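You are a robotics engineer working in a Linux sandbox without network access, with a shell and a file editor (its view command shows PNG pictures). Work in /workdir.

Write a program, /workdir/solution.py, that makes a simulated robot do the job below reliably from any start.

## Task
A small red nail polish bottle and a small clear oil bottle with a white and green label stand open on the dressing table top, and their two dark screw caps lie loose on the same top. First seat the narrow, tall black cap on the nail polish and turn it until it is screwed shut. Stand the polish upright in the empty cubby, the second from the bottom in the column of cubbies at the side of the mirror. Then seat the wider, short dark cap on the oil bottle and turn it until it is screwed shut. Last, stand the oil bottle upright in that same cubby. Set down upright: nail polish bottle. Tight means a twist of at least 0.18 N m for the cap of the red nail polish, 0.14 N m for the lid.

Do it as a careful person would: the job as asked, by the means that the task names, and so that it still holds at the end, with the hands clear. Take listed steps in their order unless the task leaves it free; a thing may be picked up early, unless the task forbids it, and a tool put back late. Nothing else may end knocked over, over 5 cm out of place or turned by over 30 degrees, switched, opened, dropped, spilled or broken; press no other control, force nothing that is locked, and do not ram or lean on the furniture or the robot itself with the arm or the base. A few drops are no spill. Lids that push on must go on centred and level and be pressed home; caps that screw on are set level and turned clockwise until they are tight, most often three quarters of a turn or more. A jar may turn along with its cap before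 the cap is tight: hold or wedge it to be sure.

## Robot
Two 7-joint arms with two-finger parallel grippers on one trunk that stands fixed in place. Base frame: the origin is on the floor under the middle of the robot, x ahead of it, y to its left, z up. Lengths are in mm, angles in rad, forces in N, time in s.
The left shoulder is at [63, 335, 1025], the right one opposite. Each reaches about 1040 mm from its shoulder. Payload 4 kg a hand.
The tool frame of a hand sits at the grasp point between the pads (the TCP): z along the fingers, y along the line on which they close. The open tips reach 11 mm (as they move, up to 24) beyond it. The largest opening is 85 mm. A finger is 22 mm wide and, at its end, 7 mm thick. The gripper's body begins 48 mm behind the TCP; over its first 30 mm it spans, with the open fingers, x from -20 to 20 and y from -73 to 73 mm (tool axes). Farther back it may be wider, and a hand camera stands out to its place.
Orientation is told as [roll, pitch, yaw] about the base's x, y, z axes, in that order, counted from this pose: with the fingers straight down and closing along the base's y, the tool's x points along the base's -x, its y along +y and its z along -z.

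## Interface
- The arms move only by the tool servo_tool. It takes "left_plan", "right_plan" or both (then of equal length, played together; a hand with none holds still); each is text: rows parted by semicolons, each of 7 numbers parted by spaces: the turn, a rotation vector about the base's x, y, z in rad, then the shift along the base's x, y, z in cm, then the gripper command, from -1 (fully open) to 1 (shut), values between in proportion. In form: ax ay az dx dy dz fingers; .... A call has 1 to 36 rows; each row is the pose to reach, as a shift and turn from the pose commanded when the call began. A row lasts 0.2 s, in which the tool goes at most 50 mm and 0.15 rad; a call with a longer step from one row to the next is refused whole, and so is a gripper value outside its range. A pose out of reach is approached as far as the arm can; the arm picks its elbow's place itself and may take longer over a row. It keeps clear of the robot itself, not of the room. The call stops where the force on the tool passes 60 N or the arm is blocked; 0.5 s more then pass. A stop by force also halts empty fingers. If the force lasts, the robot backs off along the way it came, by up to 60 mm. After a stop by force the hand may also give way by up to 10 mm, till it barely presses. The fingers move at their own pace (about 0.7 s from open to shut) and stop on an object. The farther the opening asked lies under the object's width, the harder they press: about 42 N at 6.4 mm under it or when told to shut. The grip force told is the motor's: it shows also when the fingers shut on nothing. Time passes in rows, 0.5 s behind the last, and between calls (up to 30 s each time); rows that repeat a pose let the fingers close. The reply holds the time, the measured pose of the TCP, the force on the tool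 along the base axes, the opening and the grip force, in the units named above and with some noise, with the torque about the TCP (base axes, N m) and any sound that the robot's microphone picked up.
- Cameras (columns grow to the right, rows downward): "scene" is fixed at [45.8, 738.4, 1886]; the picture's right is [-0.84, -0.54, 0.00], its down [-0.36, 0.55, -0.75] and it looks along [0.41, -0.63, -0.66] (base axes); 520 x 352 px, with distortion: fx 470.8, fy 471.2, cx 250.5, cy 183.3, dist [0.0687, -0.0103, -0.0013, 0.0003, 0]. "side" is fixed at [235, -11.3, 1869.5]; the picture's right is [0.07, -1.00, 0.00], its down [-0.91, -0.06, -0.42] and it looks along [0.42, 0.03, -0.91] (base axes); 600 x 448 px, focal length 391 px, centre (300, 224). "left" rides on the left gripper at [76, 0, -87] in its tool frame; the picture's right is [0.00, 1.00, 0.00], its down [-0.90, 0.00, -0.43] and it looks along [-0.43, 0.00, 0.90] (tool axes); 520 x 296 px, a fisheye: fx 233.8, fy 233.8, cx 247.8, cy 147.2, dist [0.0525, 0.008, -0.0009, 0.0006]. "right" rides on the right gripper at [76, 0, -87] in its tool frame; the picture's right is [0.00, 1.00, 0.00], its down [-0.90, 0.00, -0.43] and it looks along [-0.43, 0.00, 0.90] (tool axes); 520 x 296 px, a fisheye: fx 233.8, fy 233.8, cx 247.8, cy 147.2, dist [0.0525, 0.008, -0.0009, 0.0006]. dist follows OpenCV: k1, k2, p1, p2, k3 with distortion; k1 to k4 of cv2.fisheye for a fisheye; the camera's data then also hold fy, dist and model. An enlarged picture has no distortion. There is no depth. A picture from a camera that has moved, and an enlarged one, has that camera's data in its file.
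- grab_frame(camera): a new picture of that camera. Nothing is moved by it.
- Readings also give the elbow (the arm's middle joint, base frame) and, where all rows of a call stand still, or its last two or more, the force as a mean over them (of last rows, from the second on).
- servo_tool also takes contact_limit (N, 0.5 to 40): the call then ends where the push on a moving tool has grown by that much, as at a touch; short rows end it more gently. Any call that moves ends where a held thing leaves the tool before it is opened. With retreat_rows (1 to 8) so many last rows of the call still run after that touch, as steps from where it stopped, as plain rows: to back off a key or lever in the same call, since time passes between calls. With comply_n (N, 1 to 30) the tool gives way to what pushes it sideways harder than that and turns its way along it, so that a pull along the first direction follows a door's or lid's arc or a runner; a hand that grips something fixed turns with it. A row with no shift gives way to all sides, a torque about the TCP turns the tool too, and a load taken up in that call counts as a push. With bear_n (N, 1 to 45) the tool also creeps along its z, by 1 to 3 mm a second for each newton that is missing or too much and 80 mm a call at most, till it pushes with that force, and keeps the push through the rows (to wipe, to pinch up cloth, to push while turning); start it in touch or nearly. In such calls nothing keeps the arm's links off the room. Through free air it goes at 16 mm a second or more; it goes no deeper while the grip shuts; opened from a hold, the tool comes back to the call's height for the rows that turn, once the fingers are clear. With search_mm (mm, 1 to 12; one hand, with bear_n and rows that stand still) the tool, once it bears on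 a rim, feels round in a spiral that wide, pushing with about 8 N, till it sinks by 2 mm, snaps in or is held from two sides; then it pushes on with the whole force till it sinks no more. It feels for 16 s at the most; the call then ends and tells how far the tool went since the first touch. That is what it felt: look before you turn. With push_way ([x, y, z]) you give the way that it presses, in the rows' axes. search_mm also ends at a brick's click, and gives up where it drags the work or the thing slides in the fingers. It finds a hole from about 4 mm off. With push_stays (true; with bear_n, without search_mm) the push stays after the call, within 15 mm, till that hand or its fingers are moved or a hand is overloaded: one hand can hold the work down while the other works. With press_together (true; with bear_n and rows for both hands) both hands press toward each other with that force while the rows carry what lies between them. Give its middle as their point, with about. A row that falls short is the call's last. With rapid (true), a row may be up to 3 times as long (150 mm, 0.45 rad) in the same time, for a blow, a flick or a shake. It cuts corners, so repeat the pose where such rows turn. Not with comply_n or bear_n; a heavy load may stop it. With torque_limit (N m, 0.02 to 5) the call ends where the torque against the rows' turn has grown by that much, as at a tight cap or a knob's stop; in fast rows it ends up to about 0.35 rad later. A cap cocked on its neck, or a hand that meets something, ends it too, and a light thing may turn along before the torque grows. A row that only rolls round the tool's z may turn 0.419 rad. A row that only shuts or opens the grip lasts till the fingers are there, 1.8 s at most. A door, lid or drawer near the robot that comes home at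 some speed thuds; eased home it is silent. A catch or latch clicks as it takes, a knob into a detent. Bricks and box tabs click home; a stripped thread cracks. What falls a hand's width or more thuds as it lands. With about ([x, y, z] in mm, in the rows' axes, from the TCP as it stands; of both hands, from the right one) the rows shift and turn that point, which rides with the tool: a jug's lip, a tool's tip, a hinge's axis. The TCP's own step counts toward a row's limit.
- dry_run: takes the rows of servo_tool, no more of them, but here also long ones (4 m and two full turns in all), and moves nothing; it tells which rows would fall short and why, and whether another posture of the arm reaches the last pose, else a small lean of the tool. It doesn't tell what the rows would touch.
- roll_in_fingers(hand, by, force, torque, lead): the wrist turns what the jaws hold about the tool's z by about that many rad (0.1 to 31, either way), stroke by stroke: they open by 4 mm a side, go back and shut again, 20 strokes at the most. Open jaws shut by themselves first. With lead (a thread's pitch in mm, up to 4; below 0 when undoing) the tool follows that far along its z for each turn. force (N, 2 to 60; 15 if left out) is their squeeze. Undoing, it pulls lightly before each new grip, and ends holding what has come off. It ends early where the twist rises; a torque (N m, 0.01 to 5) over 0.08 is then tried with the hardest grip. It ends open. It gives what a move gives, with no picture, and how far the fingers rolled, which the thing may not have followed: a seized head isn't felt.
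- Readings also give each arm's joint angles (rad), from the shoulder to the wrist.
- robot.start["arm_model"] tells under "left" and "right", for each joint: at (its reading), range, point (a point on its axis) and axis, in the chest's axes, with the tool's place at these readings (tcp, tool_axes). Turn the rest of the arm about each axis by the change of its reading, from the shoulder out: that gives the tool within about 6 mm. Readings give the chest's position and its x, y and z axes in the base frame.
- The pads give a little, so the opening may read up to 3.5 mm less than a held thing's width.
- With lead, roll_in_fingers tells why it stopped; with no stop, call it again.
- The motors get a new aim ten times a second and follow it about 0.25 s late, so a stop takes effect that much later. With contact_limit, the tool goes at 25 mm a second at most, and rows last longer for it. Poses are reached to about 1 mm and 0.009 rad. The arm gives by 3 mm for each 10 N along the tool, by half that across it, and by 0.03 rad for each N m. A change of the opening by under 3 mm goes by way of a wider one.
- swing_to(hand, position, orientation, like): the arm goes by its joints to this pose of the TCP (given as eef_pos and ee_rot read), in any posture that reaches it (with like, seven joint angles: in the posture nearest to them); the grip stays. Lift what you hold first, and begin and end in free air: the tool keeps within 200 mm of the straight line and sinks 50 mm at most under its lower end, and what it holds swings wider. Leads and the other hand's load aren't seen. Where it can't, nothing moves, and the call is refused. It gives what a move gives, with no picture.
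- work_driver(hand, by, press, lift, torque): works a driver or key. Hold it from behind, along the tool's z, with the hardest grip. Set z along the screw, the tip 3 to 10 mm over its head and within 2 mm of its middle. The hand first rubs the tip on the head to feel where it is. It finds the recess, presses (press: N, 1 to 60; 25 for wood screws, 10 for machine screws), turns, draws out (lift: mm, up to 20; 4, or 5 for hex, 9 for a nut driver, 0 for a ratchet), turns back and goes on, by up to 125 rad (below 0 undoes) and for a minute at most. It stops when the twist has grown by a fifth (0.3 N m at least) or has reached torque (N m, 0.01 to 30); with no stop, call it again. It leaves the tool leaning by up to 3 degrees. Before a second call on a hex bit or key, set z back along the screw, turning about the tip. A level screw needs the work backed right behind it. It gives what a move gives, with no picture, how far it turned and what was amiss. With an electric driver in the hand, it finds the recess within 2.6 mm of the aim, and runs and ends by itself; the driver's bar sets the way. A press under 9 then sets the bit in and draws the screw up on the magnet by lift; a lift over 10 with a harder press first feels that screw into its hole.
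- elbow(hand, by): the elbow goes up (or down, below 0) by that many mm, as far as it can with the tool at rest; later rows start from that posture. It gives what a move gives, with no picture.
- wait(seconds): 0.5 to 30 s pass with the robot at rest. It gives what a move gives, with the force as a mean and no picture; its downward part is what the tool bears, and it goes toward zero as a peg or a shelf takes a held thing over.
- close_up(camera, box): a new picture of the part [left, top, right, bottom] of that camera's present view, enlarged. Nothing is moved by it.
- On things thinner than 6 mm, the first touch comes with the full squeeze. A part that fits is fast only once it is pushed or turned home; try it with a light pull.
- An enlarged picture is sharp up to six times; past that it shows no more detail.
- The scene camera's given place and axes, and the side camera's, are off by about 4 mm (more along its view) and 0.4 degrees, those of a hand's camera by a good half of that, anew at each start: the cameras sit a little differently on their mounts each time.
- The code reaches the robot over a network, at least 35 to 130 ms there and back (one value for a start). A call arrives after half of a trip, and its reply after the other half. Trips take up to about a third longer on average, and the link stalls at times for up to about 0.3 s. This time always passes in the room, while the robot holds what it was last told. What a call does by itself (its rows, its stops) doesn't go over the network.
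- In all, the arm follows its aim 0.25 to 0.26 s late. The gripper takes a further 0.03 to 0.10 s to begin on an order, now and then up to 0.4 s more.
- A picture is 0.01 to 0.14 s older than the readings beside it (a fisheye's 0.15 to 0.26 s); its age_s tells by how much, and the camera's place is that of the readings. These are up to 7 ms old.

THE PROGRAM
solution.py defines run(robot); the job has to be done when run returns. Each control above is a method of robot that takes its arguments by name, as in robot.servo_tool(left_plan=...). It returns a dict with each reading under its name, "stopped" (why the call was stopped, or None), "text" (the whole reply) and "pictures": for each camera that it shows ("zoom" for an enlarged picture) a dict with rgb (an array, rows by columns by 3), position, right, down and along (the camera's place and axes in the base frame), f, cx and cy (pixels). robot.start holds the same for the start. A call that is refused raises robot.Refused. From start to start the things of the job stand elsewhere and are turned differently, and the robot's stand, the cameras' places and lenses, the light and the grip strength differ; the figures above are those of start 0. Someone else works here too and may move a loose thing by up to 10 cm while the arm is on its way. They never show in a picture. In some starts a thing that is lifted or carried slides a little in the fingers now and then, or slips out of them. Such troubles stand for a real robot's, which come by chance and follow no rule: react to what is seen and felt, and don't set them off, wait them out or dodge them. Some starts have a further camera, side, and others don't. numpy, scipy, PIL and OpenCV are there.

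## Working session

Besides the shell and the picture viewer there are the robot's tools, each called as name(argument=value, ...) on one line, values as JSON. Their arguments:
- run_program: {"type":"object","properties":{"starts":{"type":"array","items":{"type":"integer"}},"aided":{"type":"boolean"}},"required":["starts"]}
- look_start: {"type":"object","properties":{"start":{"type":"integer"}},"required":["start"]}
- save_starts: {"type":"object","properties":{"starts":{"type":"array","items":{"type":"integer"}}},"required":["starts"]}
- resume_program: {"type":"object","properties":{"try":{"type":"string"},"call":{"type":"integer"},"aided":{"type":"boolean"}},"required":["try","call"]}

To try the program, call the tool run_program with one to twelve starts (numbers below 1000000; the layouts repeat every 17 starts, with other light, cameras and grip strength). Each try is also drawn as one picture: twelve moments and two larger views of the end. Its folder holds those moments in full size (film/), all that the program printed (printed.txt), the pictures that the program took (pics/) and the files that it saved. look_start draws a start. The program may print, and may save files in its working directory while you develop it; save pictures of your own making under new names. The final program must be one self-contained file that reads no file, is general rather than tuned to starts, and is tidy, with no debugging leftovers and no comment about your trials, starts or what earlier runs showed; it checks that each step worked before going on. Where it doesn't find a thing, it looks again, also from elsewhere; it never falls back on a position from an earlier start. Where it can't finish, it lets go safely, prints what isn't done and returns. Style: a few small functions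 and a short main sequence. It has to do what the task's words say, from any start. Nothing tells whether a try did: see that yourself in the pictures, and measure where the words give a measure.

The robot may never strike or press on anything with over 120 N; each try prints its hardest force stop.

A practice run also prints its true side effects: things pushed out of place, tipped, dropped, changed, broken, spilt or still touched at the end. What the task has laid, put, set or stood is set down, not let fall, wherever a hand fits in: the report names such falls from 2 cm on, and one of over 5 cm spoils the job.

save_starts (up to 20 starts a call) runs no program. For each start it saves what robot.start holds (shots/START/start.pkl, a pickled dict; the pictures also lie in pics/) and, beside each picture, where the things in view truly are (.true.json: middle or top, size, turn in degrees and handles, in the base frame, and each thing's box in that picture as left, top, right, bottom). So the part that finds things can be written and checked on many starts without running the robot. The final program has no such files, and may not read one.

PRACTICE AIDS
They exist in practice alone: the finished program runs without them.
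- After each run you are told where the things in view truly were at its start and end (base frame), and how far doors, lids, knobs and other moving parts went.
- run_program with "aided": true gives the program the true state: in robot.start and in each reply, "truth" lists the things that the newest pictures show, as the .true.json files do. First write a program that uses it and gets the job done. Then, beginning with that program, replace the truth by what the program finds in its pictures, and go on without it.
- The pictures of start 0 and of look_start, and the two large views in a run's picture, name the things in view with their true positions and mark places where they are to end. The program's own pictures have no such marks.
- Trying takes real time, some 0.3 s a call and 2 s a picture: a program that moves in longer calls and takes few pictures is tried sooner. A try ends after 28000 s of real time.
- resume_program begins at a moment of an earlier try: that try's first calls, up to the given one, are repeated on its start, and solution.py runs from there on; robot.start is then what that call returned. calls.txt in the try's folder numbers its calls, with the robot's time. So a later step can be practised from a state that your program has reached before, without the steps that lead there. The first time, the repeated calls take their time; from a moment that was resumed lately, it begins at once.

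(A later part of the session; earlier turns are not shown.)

```bash
cd /workdir; for s in 0 1 2 3 4 6 7 8; do echo "== $s"; grep -v "elbow off\|look[0-9]\|offset\|stopped:" runs/017_start$s/log.txt | cut -c1-150 | grep -v "touch False"; done | cut -c1-150 | head -330
```

```text
== 0
#18 40s r49 plan <right [-286.  150.] h15 d10 b-1> <left [-286.  150.] h15 d90 b1> <left [-298.  244.] h-15 d90 b1>
#37 73s r82 in holder [-15.9, 0.09, 15.26]
#49 90s r101 in hand [0.04, 0.0, 33.3]
#53 99s r113 touch True -0.101
#54 117s r137 seat 2.500 [-1.58, -0.92, -5.09] -0.088 None
#55 120s r144 stroke False [-1.89, 0.35, 1.13] [0.18, -0.07, -0.01] 17.2
#59 130s r156 stroke False [-3.26, 1.27, -2.47] [0.23, -0.11, 0.0] 17.5
#63 139s r169 stroke True [-0.08, -0.23, -0.97] [0.01, 0.03, -0.13] 17.3
#73 152s r187 twist 0.225 [0.3, -0.2, -0.2] 41.9
#80 159s r197 twist 0.243 [0.1, 0.6, 0.0] 41.8
#87 166s r206 twist 0.300 [0.6, -0.3, 0.8] 41.9
#93 175s r214 done screw the nail polish shut
#93 175s r215 carry nail polish <left [-286.  148.] h30 d25 b-1> <left [-27.  35.] h15 d25 b-1>
#113 221s r256 touch True 0.168
#118 225s r261 done stand the nail polish in the cubby
#118 225s r261 plan <right [-343.  250.] h30 d10 b-1> <left [-343.  250.] h30 d90 b1> <left [-288.    2.] h-45 d90 b1>
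#143 273s r305 in holder [-28.4, -0.36, 20.66]
#155 290s r329 in hand [1.26, -0.0, 26.6]
#159 303s r345 touch True -10.795
#159 303s r345 seat 2.500 [0.39, -0.84, -10.84] -0.048 stopped in row 30 (left hand): the force on the tool changed by as much as was asked; the comma
#160 306s r351 stroke False [-1.38, -0.23, 0.51] [-0.11, 0.15, 0.02] 23.2
#164 317s r365 stroke False [-0.75, -0.04, -1.79] [0.01, 0.13, 0.04] 23.2
#168 326s r376 stroke True [-1.19, -0.92, -0.69] [0.02, 0.01, -0.08] 23.9
#178 339s r390 twist 0.168 [1.7, -1.2, -0.9] 41.6
#185 347s r398 twist 0.188 [1.1, -1.2, -0.5] 42.7
#192 354s r406 twist 0.213 [1.6, -0.3, -0.5] 42.1
#198 362s r413 done screw the oil bottle shut
#198 362s r416 carry oil bottle <left [-344.  248.] h30 d25 b-1> <left [-37. -35.] h-15 d25 b-1>
#217 409s r449 touch True 0.647
#222 414s r453 done stand the oil bottle in the cubby
#222 414s r453 end
== 1
#20 38s r52 carry nail polish <left [-174.  280.] h45 d25 b-1> <left [-319.  177.] h60 d25 b-1>
#37 80s r88 touch True 0.268
#42 85s r94 carry tall cap <left [-297.  241.] h45 d60 b1> <left [-289.   82.] h75 d60 b1>
#57 121s r124 touch True 0.118
#62 126s r129 plan <right [-320.  178.] h30 d10 b-1> <left [-320.  178.] h30 d90 b1> <left [-290.   81.] h15 d90 b1>
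#84 164s r159 in holder [-17.19, -0.65, 11.61]
#96 182s r179 in hand [0.62, 0.0, 34.4]
#100 192s r192 touch True -5.101
#100 192s r192 seat 2.500 [-0.18, -1.13, -4.92] 0.182 stopped in row 22 (left hand): the force on the tool changed by as much as was asked; the comman
#101 195s r198 stroke False [-1.29, -0.59, 2.03] [0.0, 0.05, 0.03] 16.9
#105 204s r209 stroke False [0.27, -0.56, -0.17] [-0.02, 0.02, 0.01] 17.6
#109 213s r220 stroke True [-0.03, -0.67, 0.23] [-0.09, 0.04, -0.1] 17.0
#119 226s r235 twist 0.222 [-1.4, 0.4, -0.6] 21.9
#126 233s r244 twist 0.262 [-1.7, 0.1, 0.1] 22.2
#132 241s r252 done screw the nail polish shut
#132 241s r252 carry nail polish <right [-322.  175.] h75 d25 b-1> <right [-27.  45.] h30 d25 b-1>
#148 275s r283 touch True -1.232
#153 280s r288 done stand the nail polish in the cubby
#153 280s r289 carry oil bottle <left [-80. 101.] h15 d25 b-1> <left [-214.  -68.] h30 d25 b-1>
#172 318s r323 touch True -1.053
#177 324s r328 plan <left [-215.  -69.] h60 d10 b-1> <right [-215.  -69.] h60 d90 b1> <right [-287.    0.] h75 d90 b1>
#194 347s r353 in holder [-28.41, 1.63, 13.7]
#206 366s r376 in hand [-0.93, -0.0, 27.9]
#210 374s r385 touch True 0.404
#211 381s r397 seat 2.500 [-2.21, 0.08, -11.07] 0.428 stopped in row 3 (right hand): it sank and bears again, or is held from two sides; the commanded
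#212 385s r402 stroke False [-1.89, 0.27, 1.51] [-0.15, -0.03, -0.02] 23.7
#216 394s r412 stroke False [-1.66, 0.11, -0.99] [-0.04, 0.0, 0.05] 23.6
#220 404s r422 stroke True [-2.28, -0.58, -1.99] [-0.04, 0.03, -0.1] 23.5
#230 416s r436 twist 0.178 [-2.5, 0.8, -0.7] 22.3
#237 423s r443 twist 0.222 [-2.1, 0.7, -0.4] 21.6
#243 432s r449 done screw the oil bottle shut
#243 432s r451 carry oil bottle <left [-217.  -70.] h30 d25 b-1> <left [-27. -35.] h-15 d25 b-1>
#258 462s r474 touch True -2.153
#263 467s r477 done stand the oil bottle in the cubby
#263 467s r477 end
== 2
#21 42s r51 carry nail polish <left [-130.   -2.] h15 d25 b-1> <left [-284.  -68.] h30 d25 b-1>
#37 79s r81 touch True -1.232
#42 85s r87 plan <right [-284.  -69.] h0 d10 b-1> <left [-284.  -69.] h0 d90 b1> <left [-299.  238.] h30 d90 b1>
#68 134s r130 in holder [-14.92, -0.52, 18.45]
#80 154s r153 in hand [0.9, -0.0, 32.3]
#82 158s r158 FAILED the left hand did not get there ['screw_shut', 'follow', 'move']
#85 168s r170 touch True 0.000
#114 227s r231 plan <right [-287.  -71.] h120 d10 b-1> <left [-287.  -71.] h120 d90 b1> <left [-299.  240.] h30 d90 b1>
#135 268s r271 in holder [-15.1, 1.28, 19.76]
#147 285s r296 in hand [-0.85, -0.0, 34.3]
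#151 296s r312 touch True 0.198
#152 313s r339 seat 2.500 [-0.89, 0.28, -4.6] 0.100 None
#153 317s r345 stroke False [-0.43, 0.73, 2.53] [-0.16, 0.0, 0.04] 16.8
#157 326s r359 stroke False [-1.39, -1.37, -1.37] [-0.11, -0.03, 0.02] 17.1
#161 335s r372 stroke True [-0.93, -0.64, -0.57] [-0.03, -0.04, -0.11] 17.6
#171 348s r388 twist 0.178 [1.1, -1.6, -0.2] 25.9
#178 356s r398 twist 0.175 [0.0, -1.6, -0.6] 25.7
#185 364s r406 twist 0.182 [-0.5, 0.1, 0.0] 25.9
#192 372s r414 twist 0.242 [0.3, -0.5, -0.1] 26.1
#199 379s r422 twist 0.122 [-0.3, 0.9, -0.4] 25.4
#206 387s r430 twist 0.145 [-0.4, -0.9, 0.8] 25.7
#213 395s r439 twist 0.250 [-1.6, -1.0, 0.1] 25.6
#220 403s r446 twist 0.250 [-2.7, -1.8, 1.8] 26.0
#227 411s r453 twist 0.207 [-3.2, -0.6, 2.7] 25.6
#234 419s r460 twist 0.215 [-3.3, 0.0, 3.4] 26.0
#240 428s r468 done screw the nail polish shut
#240 428s r468 carry nail polish <right [-282.  -67.] h120 d25 b-1> <right [-27.  45.] h30 d25 b-1>
#255 460s r494 touch True 0.768
#260 465s r498 done stand the nail polish in the cubby
#260 465s r499 carry oil bottle <right [-149.  159.] h75 d25 b-1> <right [-319.  142.] h60 d25 b-1>
#276 499s r523 touch True 4.647
#277 501s r524 touch True 4.747
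#282 506s r528 plan <right [-319.  138.] h30 d10 b-1> <left [-319.  138.] h30 d90 b1> <left [-290.   -0.] h15 d90 b1>
#299 531s r551 in holder [-26.82, 0.35, 19.06]
#311 552s r577 in hand [-1.05, 0.0, 26.4]
#315 560s r588 touch True 0.404
#316 565s r596 seat 2.500 [-0.29, 1.36, -10.87] 0.532 stopped in row 3 (left hand): it sank and bears again, or is held from two sides; the commanded 
#317 569s r602 stroke False [1.52, -0.24, 0.11] [-0.11, 0.08, -0.01] 23.4
#321 579s r616 stroke False [1.59, -0.38, -2.89] [-0.11, 0.03, 0.0] 23.5
#325 589s r630 stroke True [1.55, 0.41, -1.89] [0.03, 0.0, -0.13] 23.3
#335 602s r646 twist 0.160 [-0.6, 1.5, 3.1] 25.9
#342 610s r655 twist 0.218 [-0.1, 0.1, -0.2] 25.8
#348 619s r663 done screw the oil bottle shut
#348 619s r666 carry oil bottle <left [-318.  140.] h-30 d25 b-1> <left [-37. -35.] h-15 d25 b-1>
#369 670s r703 FAILED the left hand did not get there ['shelve', 'carry', 'follow', 'move']
#373 683s r717 touch True 0.000
#391 716s r745 carry oil bottle <right [-319.  137.] h30 d25 b-1> <right [-27. -35.] h-15 d25 b-1>
#407 752s r773 touch True -1.953
#412 757s r776 done stand the oil bottle in the cubby
#412 757s r776 end
== 3
#21 40s r55 carry nail polish <left [-214.  216.] h30 d60 b1> <left [-319.  177.] h-15 d60 b1>
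#35 67s r79 touch True 0.000
#40 73s r86 carry tall cap <left [-299.  243.] h45 d60 b1> <left [-249.   42.] h75 d60 b1>
#56 126s r128 touch True -0.582
#61 131s r133 plan <right [-318.  175.] h30 d10 b-1> <left [-318.  175.] h30 d90 b1> <left [-248.   41.] h-30 d90 b1>
#83 171s r170 in holder [-16.31, 0.35, 15.72]
#95 188s r193 in hand [-0.87, -0.0, 32.69]
#99 201s r212 touch True -0.195
#100 210s r224 seat 2.500 [-1.09, -1.06, -4.82] 0.075 stopped in row 3 (left hand): it sank and bears again, or is held from two sides; the commanded 
#101 214s r229 stroke False [-0.52, -0.3, 0.23] [-0.03, 0.07, 0.03] 17.3
#105 223s r241 stroke False [0.32, -0.96, -0.77] [-0.1, 0.09, 0.01] 17.4
#109 232s r255 stroke True [0.44, -0.39, -0.37] [0.03, 0.03, -0.14] 17.2
#119 245s r271 twist 0.200 [-0.4, 0.1, 3.5] 23.8
#126 252s r280 twist 0.250 [-1.2, 1.6, 2.3] 24.0
#133 259s r290 twist 0.215 [-1.3, -0.9, 2.1] 24.1
#140 267s r299 twist 0.187 [0.1, 1.0, 2.8] 23.8
#147 275s r307 twist 0.085 [-1.3, 0.4, 3.9] 23.9
#154 282s r318 twist 0.238 [-1.5, 0.4, 2.5] 23.9
#161 290s r328 twist 0.267 [-0.7, -0.7, 2.4] 23.4
#167 298s r336 done screw the nail polish shut
#167 298s r336 carry nail polish <left [-320.  178.] h0 d25 b-1> <left [-27.  45.] h30 d25 b-1>
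#190 353s r377 touch True -0.132
#195 358s r380 done stand the nail polish in the cubby
#195 358s r382 carry oil bottle <right [-274.   92.] h60 d25 b-1> <right [-319.  107.] h60 d25 b-1>
#211 391s r406 touch True 0.447
#216 397s r410 plan <right [-321.  107.] h30 d10 b-1> <left [-321.  107.] h30 d90 b1> <left [-288.    3.] h0 d90 b1>
#233 422s r431 in holder [-28.4, -0.34, 16.28]
#245 441s r451 in hand [-0.43, 0.0, 27.0]
#249 450s r461 touch True 0.302
#250 454s r467 seat 2.500 [-0.38, -1.14, -11.0] 0.302 stopped in row 3 (left hand): it sank and bears again, or is held from two sides; the commanded 
#251 458s r472 stroke False [-0.38, -0.27, 0.81] [0.01, 0.01, 0.02] 23.3
#255 467s r483 stroke False [-0.23, -0.64, -0.89] [0.01, 0.08, 0.01] 23.3
#259 476s r492 stroke True [0.74, -0.24, -0.49] [0.01, -0.04, -0.1] 23.4
#269 489s r506 twist 0.180 [0.1, 0.5, -0.4] 24.1
#276 497s r513 twist 0.207 [-0.1, 1.2, 0.1] 23.8
#282 505s r521 done screw the oil bottle shut
#282 505s r522 carry oil bottle <left [-320.  108.] h-15 d25 b-1> <left [-27. -35.] h-15 d25 b-1>
#304 557s r562 touch True -0.553
#309 562s r566 done stand the oil bottle in the cubby
#309 562s r566 end
== 4
#21 41s r52 carry nail polish <left [-132.  248.] h30 d25 b-1> <left [-319.  177.] h75 d25 b-1>
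#37 75s r81 touch True -0.532
#42 80s r86 plan <right [-317.  175.] h30 d10 b-1> <left [-317.  175.] h30 d90 b1> <left [-298.  241.] h30 d90 b1>
#67 126s r123 in holder [-15.72, 0.29, 17.1]
#79 144s r147 in hand [-0.45, -0.0, 33.2]
#83 152s r157 touch True -0.098
#84 161s r170 seat 2.500 [-0.93, 0.5, -5.1] -0.100 stopped in row 3 (left hand): it sank and bears again, or is held from two sides; the commanded pos
#85 164s r176 stroke False [-0.27, -0.28, 1.03] [-0.04, 0.07, 0.01] 17.6
#89 174s r190 stroke False [0.3, -0.47, -2.27] [-0.09, 0.13, 0.03] 17.3
#93 183s r203 stroke True [0.94, 0.03, -1.67] [0.03, -0.06, -0.13] 17.5
#103 195s r217 twist 0.177 [-0.9, 1.0, 0.0] 28.1
#110 202s r225 twist 0.242 [-0.3, -0.6, -0.1] 27.5
#117 209s r234 twist 0.272 [-1.1, 0.0, -1.0] 28.0
#123 218s r244 done screw the nail polish shut
#123 218s r245 carry nail polish <right [-318.  175.] h75 d25 b-1> <right [-27.  45.] h30 d25 b-1>
#139 250s r277 touch True -0.332
#144 254s r282 done stand the nail polish in the cubby
#144 254s r283 plan <left [-163.  -63.] h60 d10 b-1> <right [-163.  -63.] h120 d90 b1> <right [-289.    1.] h75 d90 b1>
#172 305s r332 in holder [-28.16, 1.15, 13.58]
#184 321s r351 in hand [0.52, -0.0, 26.6]
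#188 330s r362 touch True 0.601
#189 334s r366 seat 2.500 [-0.05, 0.59, -10.89] 0.609 stopped in row 3 (right hand): it sank and bears again, or is held from two sides; the commanded
#190 337s r371 stroke False [-1.0, -0.13, 0.71] [0.05, 0.12, -0.01] 23.5
#194 346s r383 stroke False [-0.98, -0.35, -1.69] [-0.06, 0.11, 0.08] 23.2
#198 356s r395 stroke True [0.01, -1.7, -1.29] [0.02, 0.04, -0.09] 23.5
#208 369s r408 twist 0.157 [1.2, 1.3, -0.3] 28.0
#215 376s r416 twist 0.205 [1.2, 1.9, -0.3] 28.1
#221 384s r422 done screw the oil bottle shut
#221 384s r424 carry oil bottle <left [-161.  -64.] h30 d25 b-1> <left [-27. -35.] h-15 d25 b-1>
#238 420s r451 touch True -0.453
#243 425s r455 done stand the oil bottle in the cubby
#243 425s r455 end
== 6
#21 41s r52 carry nail polish <left [-270.   75.] h120 d60 b1> <left [-214.  -68.] h75 d60 b1>
#37 84s r91 touch True 0.000
#42 90s r98 carry tall cap <left [-298.  240.] h-15 d25 b-1> <left [-249.   82.] h-60 d25 b-1>
#58 123s r126 touch True -0.752
#63 128s r131 plan <left [-214.  -67.] h75 d10 b-1> <right [-214.  -67.] h75 d90 b1> <right [-248.   83.] h75 d90 b1>
#88 173s r168 in holder [-15.83, 2.0, 13.86]
#100 193s r193 in hand [-0.87, -0.0, 33.4]
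#104 201s r204 touch True -0.198
#105 218s r230 seat 2.500 [-1.37, -0.04, -4.94] -0.041 None
#106 222s r236 stroke False [-1.83, 0.77, 1.23] [-0.15, 0.04, -0.01] 17.1
#110 231s r250 stroke False [-2.36, 0.62, -0.17] [-0.03, 0.08, -0.01] 17.5
#114 241s r261 stroke True [-1.8, -0.41, -1.37] [0.0, -0.01, -0.16] 17.1
#124 254s r279 twist 0.233 [-0.4, -0.5, 0.0] 31.0
#131 262s r291 twist 0.270 [-0.9, -0.7, 0.1] 30.9
#137 271s r300 done screw the nail polish shut
#137 271s r300 carry nail polish <left [-213.  -67.] h60 d25 b-1> <left [-27.  45.] h30 d25 b-1>
#154 303s r331 touch True 0.268
#159 308s r336 done stand the nail polish in the cubby
#159 308s r337 plan <left [-338.   60.] h-30 d10 b-1> <right [-338.   60.] h-30 d90 b1> <right [-288.    2.] h90 d90 b1>
#184 351s r377 in holder [-26.85, 0.72, 18.73]
#196 377s r405 in hand [-0.23, 0.0, 27.3]
#200 386s r416 touch True 0.500
#201 390s r421 seat 2.500 [-0.78, 0.34, -10.9] 0.500 stopped in row 3 (right hand): it sank and bears again, or is held from two sides; the commanded 
#202 394s r427 stroke False [-0.61, 1.21, 1.01] [0.13, 0.03, 0.04] 23.3
#206 403s r438 stroke False [-0.06, 0.68, -0.79] [0.06, 0.05, -0.01] 23.3
#210 412s r448 stroke True [-0.2, 0.72, -0.69] [0.02, -0.02, -0.07] 23.4
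#220 426s r461 twist 0.180 [0.4, -0.1, -0.2] 31.2
#227 433s r469 twist 0.188 [1.1, 0.0, 0.3] 30.5
#234 441s r476 twist 0.207 [1.7, -0.2, 0.1] 31.3
#240 450s r483 done screw the oil bottle shut
#240 450s r484 carry oil bottle <left [-341.   62.] h-45 d25 b-1> <left [-27. -35.] h-15 d25 b-1>
#257 487s r513 touch True -0.853
#262 492s r517 done stand the oil bottle in the cubby
#262 492s r517 end
== 7
#21 42s r52 carry nail polish <left [-94.  93.] h15 d25 b-1> <left [-249.  -68.] h30 d25 b-1>
#39 89s r91 touch True 2.668
#44 94s r97 plan <right [-249.  -70.] h120 d10 b-1> <left [-249.  -70.] h120 d90 b1> <left [-299.  232.] h30 d90 b1>
#70 151s r147 in holder [-15.64, 0.33, 14.02]
#82 169s r166 in hand [-0.76, -0.0, 32.3]
#86 180s r181 touch True 0.192
#87 189s r196 seat 2.500 [-0.59, -0.93, -4.61] 0.094 stopped in row 3 (left hand): it sank and bears again, or is held from two sides; the commanded p
#88 193s r201 stroke False [-0.72, -0.01, 0.23] [-0.03, -0.16, 0.0] 17.7
#92 202s r214 stroke False [-0.63, -0.77, -0.57] [-0.02, 0.01, 0.01] 17.0
#96 211s r228 stroke True [-0.27, -0.83, -1.67] [0.0, 0.01, -0.11] 17.6
#106 225s r248 twist 0.160 [-0.8, 0.7, -1.5] 32.4
#113 233s r257 twist 0.260 [-1.1, 0.2, -0.6] 31.6
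#119 243s r266 done screw the nail polish shut
#119 243s r266 carry nail polish <left [-252.  -70.] h30 d25 b-1> <left [-27.  45.] h30 d25 b-1>
#143 299s r321 touch True -1.932
#148 304s r325 done stand the nail polish in the cubby
#148 304s r326 plan <right [-324.  132.] h45 d10 b-1> <left [-324.  132.] h45 d90 b1> <left [-289.   -5.] h-15 d90 b1>
#171 346s r366 in holder [-27.25, 2.54, 18.9]
#183 364s r388 in hand [-1.45, 0.0, 27.1]
#187 373s r401 touch True 0.500
#188 380s r411 seat 2.500 [-1.93, 2.56, -10.92] 0.384 stopped in row 3 (left hand): it sank and bears again, or is held from two sides; the commanded 
#189 384s r416 stroke False [0.02, 1.47, 1.31] [-0.29, 0.17, 0.01] 23.4
#193 394s r428 stroke False [-1.3, 1.28, -2.19] [-0.26, 0.02, 0.04] 23.6
#197 404s r440 stroke True [-1.5, 1.0, -1.29] [-0.02, 0.0, -0.12] 23.2
#207 417s r453 twist 0.165 [-2.5, 0.9, 0.6] 32.2
#214 425s r461 twist 0.238 [-3.7, 0.2, 1.4] 31.9
#220 434s r468 done screw the oil bottle shut
#220 434s r469 carry oil bottle <left [-322.  137.] h-30 d25 b-1> <left [-27. -35.] h-15 d25 b-1>
#241 483s r504 touch True 0.347
#246 488s r508 done stand the oil bottle in the cubby
#246 488s r508 end
== 8
#23 46s r54 carry nail polish <left [-242.  139.] h0 d25 b-1> <left [-319.  142.] h-30 d25 b-1>
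#38 79s r82 touch True -0.332
#43 84s r87 plan <left [-320.  141.] h-30 d10 b-1> <right [-320.  141.] h-30 d90 b1> <right [-297.  242.] h30 d90 b1>
#59 106s r109 in holder [-16.81, 1.23, 13.35]
#71 127s r133 in hand [-0.5, 0.0, 33.4]
#75 136s r144 touch True -4.899
#75 136s r144 seat 2.500 [0.39, 0.69, -4.9] -0.003 stopped in row 22 (right hand): the force on the tool changed by as much as was asked; the commande
#76 139s r150 stroke False [1.41, 0.87, 1.03] [-0.02, -0.11, 0.02] 17.1
#80 148s r163 stroke False [0.8, 2.13, -0.27] [0.06, -0.04, 0.01] 17.1
#84 158s r176 stroke True [-0.49, 3.08, -1.77] [0.03, 0.01, -0.1] 17.6
#94 170s r194 twist 0.213 [0.2, -0.1, 0.5] 36.6
#101 177s r204 twist 0.257 [-0.2, -0.6, 0.4] 36.6
#107 186s r212 done screw the nail polish shut
#107 186s r212 carry nail polish <right [-323.  141.] h-45 d25 b-1> <right [-27. -45.] h-30 d25 b-1>
#126 229s r250 touch True 0.668
#131 234s r256 done stand the nail polish in the cubby
#131 234s r262 carry oil bottle <left [-253.  250.] h-15 d25 b-1> <left [-319.  247.] h15 d25 b-1>
#151 279s r299 touch True 0.647
#156 284s r310 plan <left [-321.  245.] h-30 d10 b-1> <right [-321.  245.] h-30 d90 b1> <right [-288.    2.] h-90 d90 b1>
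#157 291s r317 FAILED the left arm found no free way ['screw_shut', 'grasp', 'enter', 'travel']
#157 291s r322 FAILED the left arm found no free way ['survey', 'view_table', 'travel']
#157 291s r326 FAILED the left arm found no free way ['survey', 'view_table', 'travel']
#157 291s r330 FAILED the left arm found no free way ['survey', 'view_table', 'travel']
#157 291s r334 FAILED the left arm found no free way ['survey', 'view_table', 'travel']
#157 291s r337 FAILED the left arm found no free way ['survey', 'view_table', 'travel']
#157 291s r337 end
```

View /workdir/runs/017_start0/film.png

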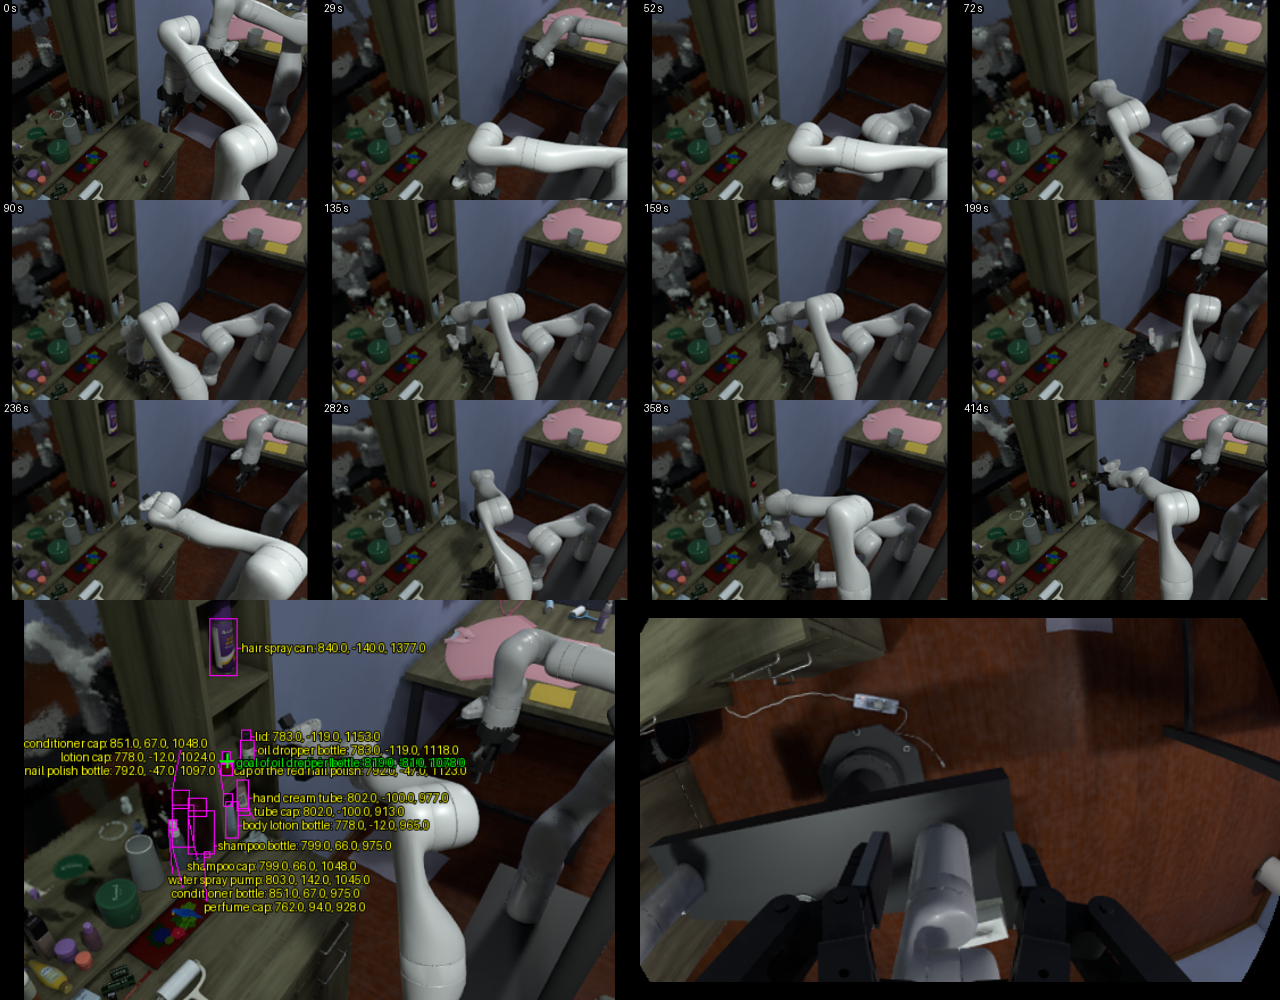

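```bash
cd /workdir && grep -n "elbow\|FAILED\|stopped" runs/017_start2/log.txt | cut -c1-170 | head -40; echo; tail -22 runs/017_start8/log.txt | cut -c1-170; ls runs/017_start8 | grep -v look; for s in 0 1 3 4 6 7; do grep -c elbow runs/017_start$s/log.txt; done; grep -h "elbow" runs/017*/log.txt | awk '{print int($7/20)*20}' | sort -n | uniq -c
```

```text
22:#82 158s r158 FAILED the left hand did not get there ['screw_shut', 'follow', 'move']
40:#149 291s r306    elbow off left 69.894 [0.98, 0.85, 0.45, 1.3, -0.38, 1.07, -2.56]
41:#150 292s r307    elbow off left 69.983 [0.97, 0.86, 0.45, 1.31, -0.38, 1.06, -2.56]
42:#151 296s r312    elbow off left 70.423 [0.97, 0.87, 0.45, 1.31, -0.39, 1.04, -2.55]
44:#152 313s r339    elbow off left 69.730 [0.96, 0.88, 0.44, 1.31, -0.4, 1.05, -2.53]
47:#155 322s r351    elbow off left 74.167 [0.98, 0.89, 0.46, 1.32, -0.41, 1.03, -2.54]
48:#156 323s r352    elbow off left 73.543 [0.98, 0.89, 0.46, 1.32, -0.41, 1.03, -2.54]
50:#159 331s r365    elbow off left 75.268 [0.98, 0.89, 0.47, 1.32, -0.42, 1.04, -2.54]
51:#160 332s r367    elbow off left 74.989 [0.98, 0.89, 0.47, 1.32, -0.42, 1.04, -2.53]
52:#161 335s r372    stopped: stopped in row 13 (left hand): the torque grew by the amount asked; the commanded pose is now the measured one
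54:#163 339s r377    elbow off left 77.009 [0.99, 0.89, 0.48, 1.32, -0.43, 1.03, -2.54]
55:#164 340s r379    elbow off left 77.018 [0.99, 0.89, 0.48, 1.32, -0.43, 1.03, -2.54]
56:#165 342s r380    elbow off left 71.238 [0.97, 0.88, 0.44, 1.32, -0.4, 1.02, -2.41]
58:#172 349s r390    elbow off left 66.450 [0.96, 0.88, 0.42, 1.32, -0.38, 1.02, -2.32]
60:#179 357s r399    elbow off left 61.376 [0.94, 0.87, 0.39, 1.32, -0.35, 1.02, -2.22]
90:#304 542s r563    elbow off left 61.827 [0.43, 0.79, -0.39, 1.2, 0.3, 1.2, 0.49]
96:#316 565s r596    stopped: stopped in row 3 (left hand): it sank and bears again, or is held from two sides; the commanded pose is now the measured one
97:#316 565s r596 seat 2.500 [-0.29, 1.36, -10.87] 0.532 stopped in row 3 (left hand): it sank and bears again, or is held from two sides; the commanded pose is now the m
100:#325 589s r630    stopped: stopped in row 13 (left hand): the torque grew by the amount asked; the commanded pose is now the measured one
108:#369 670s r703 FAILED the left hand did not get there ['shelve', 'carry', 'follow', 'move']

#126 229s r250 touch True 0.668
#131 234s r256 look16 right nail polish 0.774 [-28.4, -46.4, 1078.0] moved [-1.4, -1.4] err [-1.92, -0.61] 1097.000 0
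#131 234s r256 done stand the nail polish in the cubby
#131 234s r262 carry oil bottle <left [-253.  250.] h-15 d25 b-1> <left [-319.  247.] h15 d25 b-1>
#143 264s r283 look17 left oil bottle 0.618 [-252.0, 246.4, 750.0] moved [1.2, -3.4] err [0.71, -0.43] 790.000 0
#146 266s r287 look18 left oil bottle 0.570 [-252.4, 246.2, 750.0] moved [-0.4, -0.2] err [0.31, -0.63] 790.000 0
#150 273s r293    elbow off left 119.175 [1.52, 1.1, 0.46, 1.84, -0.73, -0.68, -0.17]
#151 279s r299    elbow off left 118.847 [1.51, 1.13, 0.45, 1.83, -0.73, -0.7, -0.18]
#151 279s r299 touch True 0.647
#152 280s r300    elbow off left 118.847 [1.51, 1.13, 0.45, 1.83, -0.73, -0.7, -0.18]
#153 282s r301    elbow off left 115.983 [1.6, 1.05, 0.44, 1.98, -0.77, -0.76, -0.19]
#154 283s r303    elbow off left 83.523 [1.63, 0.83, 0.37, 2.1, -0.9, -0.77, 0.02]
#156 284s r304 look19 left oil bottle 0.584 [-321.0, 245.4, 750.0] moved [-2.0, -1.6] err [0.3, -0.9] 790.000 0
#156 284s r310 plan <left [-321.  245.] h-30 d10 b-1> <right [-321.  245.] h-30 d90 b1> <right [-288.    2.] h-90 d90 b1>
#157 291s r313    elbow off left 83.696 [1.63, 0.84, 0.37, 2.1, -0.9, -0.77, 0.02]
#157 291s r317 FAILED the left arm found no free way ['screw_shut', 'grasp', 'enter', 'travel']
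#157 291s r322 FAILED the left arm found no free way ['survey', 'view_table', 'travel']
#157 291s r326 FAILED the left arm found no free way ['survey', 'view_table', 'travel']
#157 291s r330 FAILED the left arm found no free way ['survey', 'view_table', 'travel']
#157 291s r334 FAILED the left arm found no free way ['survey', 'view_table', 'travel']
#157 291s r337 FAILED the left arm found no free way ['survey', 'view_table', 'travel']
#157 291s r337 end
calls.txt
film
film.png
log.txt
pics
printed.txt
solution.py
1
14
12
6
6
11
     42 60
      6 80
      4 100
      9 120
      4 140
      7 160
      2 180
      2 200
```

```bash
cd /workdir && grep -h "look[0-9]" runs/017*/log.txt | python3 -c "
import sys,re,collections,numpy as np
D=collections.defaultdict(list)
for l in sys.stdin:
    m=re.search(r'look\d+ \w+ (\w+ \w+) ([\d.]+) (\[.*?\]) moved (\[.*?\])(?: err (\[.*?\]))?',l)
    e=np.hypot(*eval(m[5])) if m[5] else np.nan
    D[m[1]].append((float(m[2]),e,np.hypot(*eval(m[4]))))
for k,v in D.items():
    v=np.array(v); print(k,len(v),'fits',np.sort(v[:,0])[:12].round(2),'max err',np.sort(v[~np.isnan(v[:,1]),1])[-5:].round(1),'moved',np.sort(v[:,2])[-5:].round(1))
"; cat dev/fine.py dev/sv.py dev/data.py
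```

```text
nail polish 90 fits [0.56 0.57 0.58 0.6  0.6  0.63 0.63 0.63 0.64 0.64 0.64 0.65] max err [5.6 5.9 5.9 6.4 7.5] moved [5.  5.2 5.4 6.7 7.3]
tall cap 45 fits [0.58 0.6  0.62 0.62 0.62 0.62 0.64 0.64 0.64 0.64 0.64 0.65] max err [3.5 3.7 3.8 4.2 4.2] moved [5.2 5.5 5.8 6.  8.4]
oil bottle 73 fits [0.43 0.45 0.45 0.46 0.48 0.49 0.5  0.5  0.5  0.5  0.51 0.51] max err [5.9 6.1 6.7 6.9 8.7] moved [5.3 5.4 5.6 5.7 5.8]
short cap 30 fits [0.58 0.61 0.61 0.65 0.66 0.66 0.68 0.68 0.68 0.69 0.69 0.69] max err [4.3 4.4 4.4 4.6 5.4] moved [5.6 6.3 6.9 7.3 7.9]
import sys; sys.path.insert(0,'/workdir/dev')
from sv import *
def ov(P,t,foot,size=380):
    ray=foot+UP*t.height/2-P['position']; a=unit(ray*[1,1,0]); F=np.array([a,np.cross(UP,a),UP])
    px=project(P,foot+outline(t,np.hypot(*ray[:2])/-ray[2])@F)
    im=(255*(P['rgb']/255.)**.55).astype(np.uint8); c=px.mean(0); r=np.ptp(px,axis=0).max()*.65
    k=size/(2*r); im=cv2.warpAffine(im,np.array([[k,0,size/2-k*c[0]],[0,k,size/2-k*c[1]]]),(size,size),flags=cv2.INTER_CUBIC)
    for u,v in (px-c)*k+size/2: cv2.circle(im,(int(round(u)),int(round(v))),1,(0,255,255),-1)
    return im
def fine(P,t,foot,reach=12):
    for r,st,b in ((reach,1.5,1.0),(2.5,.25,.35)):
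        y,x=np.mgrid[-r:r+.01:st,-r:r+.01:st]; G=foot+np.dstack([x,y,0*x]).reshape(-1,3)
        m=match(P,t,G,b); s=m[0]*.8+m[1]*.2; i=s.argmax(); foot=G[i]
    return foot,m[:,i]
if __name__=='__main__':
  th=make_things(); ims=[]
  for f,k,s,b in [('004_start7/s_polish',0,7,0),('004_start7/s_pcap',1,7,0),('004_start7/s_oil',2,7,0),('004_start7/s_ocap',3,7,0),('005_start11/h_pre',0,11,0),('005_start11/c_pre',1,11,0),('002_start0/r0_oil',2,0,0),('002_start0/r0_oilcap',3,0,0)]:
    P,L=pickle.load(open(f'/workdir/runs/{f}.pkl','rb')); d,T,R,o=load(s); P=seen_from(P,o,R)
    f3=lambda c:(np.array(c)-o)@R*[1,1,0]+UP*TOP
    feet=[f3(T['nail polish bottle']['centre']),np.array([-299,241,TOP]),f3(T['oil dropper bottle']['centre']),np.array([-289,1,TOP])]
    ft,m=fine(P,th[k],feet[k]); print(f,(ft-feet[k]).round(1),m.round(2)); ims.append(ov(P,th[k],ft))
  cv2.imwrite('/tmp/m.png',np.vstack([np.hstack(ims[:4]),np.hstack(ims[4:])])[...,::-1])
import sys,time,glob,pickle; sys.path.insert(0,'/workdir/dev')
from data import load
import os
exec(''.join(open(f).read() for f in sorted(glob.glob('/workdir/src/*.py'))))
SETS=sorted(glob.glob('/workdir/runs/01[234]_start*/survey.pkl'),key=lambda f:int(f.split('start')[1].split('/')[0]))
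def get(f):
    s=int(f.split('start')[1].split('/')[0]); D=pickle.load(open(f,'rb')); d,T,R,o=load(s%17)
    p=D['pose']; A=turn_z(p[2]); O=np.array([*p[:2],0])
    base=[[seen_from(P,-O@A,A.T) for P in V] for V in D['views']]
    true=[[seen_from(P,o,R) for P in V] for V in base]
    f3=lambda c:(np.array(c)-o)@R*[1,1,0]+UP*TOP
    feet=[f3(T['nail polish bottle']['centre']),np.array([-299,241,TOP]),f3(T['oil dropper bottle']['centre']),np.array([-289,1,TOP])]
    return s,D,base,true,feet,R,o
import json,pickle,glob,sys
sys.path.insert(0,'/workdir/dev')
from base import *
def load(s):
    d=pickle.load(open(f'/workdir/shots/{s}/start.pkl','rb'))
    T={}
    for f in glob.glob(f'/workdir/shots/{s}/pics/*.true.json'):
        for t in json.load(open(f))['things']: T[t['name']]=t
    c=T['second hutch cubby']
    R=Rot.from_euler('z',c['yaw']+90,degrees=True).as_matrix(); o=np.array(c['top'])*[1,1,0]
    return d,T,R,o
def warp(P,pts):
    sh=pts.shape[:2]; uv=project(P,pts.reshape(-1,3)).reshape(*sh,2).astype(np.float32)
    return cv2.remap(P['rgb'],uv[...,0],uv[...,1],cv2.INTER_CUBIC)
def grid(im,a0,da,b0,db,step=50):
    im=im.copy();h,w=im.shape[:2]
    for v in range(-2000,2500,step):
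        r=int(round((v-a0)/da)); c=int(round((v-b0)/db))
        if 0<=r<h: im[r,::6]=(255,255,0); cv2.putText(im,str(v),(0,r-2),0,.35,(255,255,0))
        if 0<=c<w: im[::6,c]=(255,255,0); cv2.putText(im,str(v),(c+2,10),0,.35,(255,255,0))
    return im
```

```bash
cd /workdir && for s in 0 1 2 3 4 6 7; do awk -v s=$s '/carry|plan/{p=$0} /elbow/ && $7>110 {if(p!=""){print s": "p; p=""}; print "    "$0}' runs/017_start$s/log.txt | cut -c1-140; done; sed -n 76,86p runs/017_start2/calls.txt; sed -n 364,374p runs/017_start2/calls.txt; ls runs/017_start2/film
```

```text
1: #243 432s r451 carry oil bottle <left [-217.  -70.] h30 d25 b-1> <left [-27. -35.] h-15 d25 b-1>
    #256 453s r466    elbow off left 204.612 [-0.18, 0.92, -1.24, 1.28, 0.65, 0.38, 0.22]
    #257 455s r467    elbow off left 145.928 [0.16, 1.07, -1.16, 0.82, 0.67, 0.53, 0.3]
    #258 462s r474    elbow off left 152.734 [0.14, 1.08, -1.14, 0.88, 0.67, 0.47, 0.29]
    #259 464s r474    elbow off left 153.150 [0.14, 1.08, -1.14, 0.88, 0.67, 0.47, 0.29]
    #260 465s r475    elbow off left 174.923 [0.0, 0.98, -1.16, 1.07, 0.64, 0.42, 0.25]
    #261 466s r476    elbow off left 189.439 [-0.1, 0.92, -1.2, 1.19, 0.61, 0.4, 0.25]
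3: #21 40s r55 carry nail polish <left [-214.  216.] h30 d60 b1> <left [-319.  177.] h-15 d60 b1>
    #34 62s r74    elbow off left 134.616 [-0.25, 1.05, -0.68, 1.38, 0.26, 0.52, 0.8]
    #35 67s r79    elbow off left 135.310 [-0.25, 1.07, -0.66, 1.39, 0.27, 0.49, 0.81]
    #36 68s r80    elbow off left 135.310 [-0.25, 1.07, -0.66, 1.39, 0.27, 0.49, 0.81]
    #37 70s r81    elbow off left 139.539 [-0.32, 0.98, -0.71, 1.44, 0.25, 0.56, 0.82]
    #38 72s r82    elbow off left 139.036 [-0.39, 0.86, -0.77, 1.43, 0.21, 0.69, 0.84]
3: #40 73s r86 carry tall cap <left [-299.  243.] h45 d60 b1> <left [-249.   42.] h75 d60 b1>
    #41 76s r87    elbow off left 138.839 [-0.39, 0.86, -0.77, 1.43, 0.21, 0.69, 0.84]
3: #167 298s r336 carry nail polish <left [-320.  178.] h0 d25 b-1> <left [-27.  45.] h30 d25 b-1>
    #188 344s r369    elbow off left 170.686 [1.39, 0.8, 1.13, 1.39, -0.71, 0.26, -0.01]
    #189 346s r371    elbow off left 129.754 [1.07, 1.0, 1.08, 0.88, -0.72, 0.48, -0.13]
    #190 353s r377    elbow off left 133.718 [1.08, 1.02, 1.07, 0.91, -0.72, 0.44, -0.14]
    #191 354s r377    elbow off left 133.710 [1.08, 1.02, 1.07, 0.91, -0.72, 0.44, -0.14]
    #192 356s r378    elbow off left 150.604 [1.21, 0.91, 1.08, 1.12, -0.69, 0.37, -0.09]
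    #193 357s r379    elbow off left 160.918 [1.31, 0.83, 1.11, 1.25, -0.65, 0.34, -0.08]
4: #221 384s r424 carry oil bottle <left [-161.  -64.] h30 d25 b-1> <left [-27. -35.] h-15 d25 b-1>
    #236 410s r443    elbow off left 200.773 [-0.24, 0.76, -1.2, 1.55, 0.72, 0.2, 0.0]
    #237 412s r445    elbow off left 165.571 [0.1, 0.91, -1.08, 1.15, 0.73, 0.35, 0.04]
    #238 420s r451    elbow off left 165.841 [0.1, 0.92, -1.04, 1.19, 0.74, 0.29, 0.03]
    #239 421s r452    elbow off left 165.812 [0.1, 0.92, -1.04, 1.19, 0.74, 0.29, 0.03]
    #240 423s r453    elbow off left 179.327 [-0.04, 0.83, -1.11, 1.34, 0.7, 0.27, 0.03]
    #241 424s r454    elbow off left 191.214 [-0.17, 0.77, -1.18, 1.45, 0.67, 0.26, 0.04]
76 148.5 s servo_tool
77 149.6 s wait
78 149.8 s close_up
79 152.5 s servo_tool
80 153.8 s servo_tool
81 155.1 s servo_tool
82 158.3 s servo_tool
83 161.6 s servo_tool
84 162.7 s servo_tool
85 168.1 s servo_tool
86 169.4 s servo_tool
364 657.5 s close_up
365 660.7 s servo_tool
366 662.1 s servo_tool
367 663.1 s servo_tool
368 667.9 s servo_tool
369 670.4 s servo_tool
370 672.8 s servo_tool
371 676.7 s servo_tool
372 677.5 s servo_tool
373 682.9 s servo_tool
374 684.2 s servo_tool
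00_0s.png
01_30s.png
02_70s.png
03_96s.png
04_122s.png
05_177s.png
06_227s.png
07_331s.png
08_408s.png
09_512s.png
10_712s.png
11_757s.png
```

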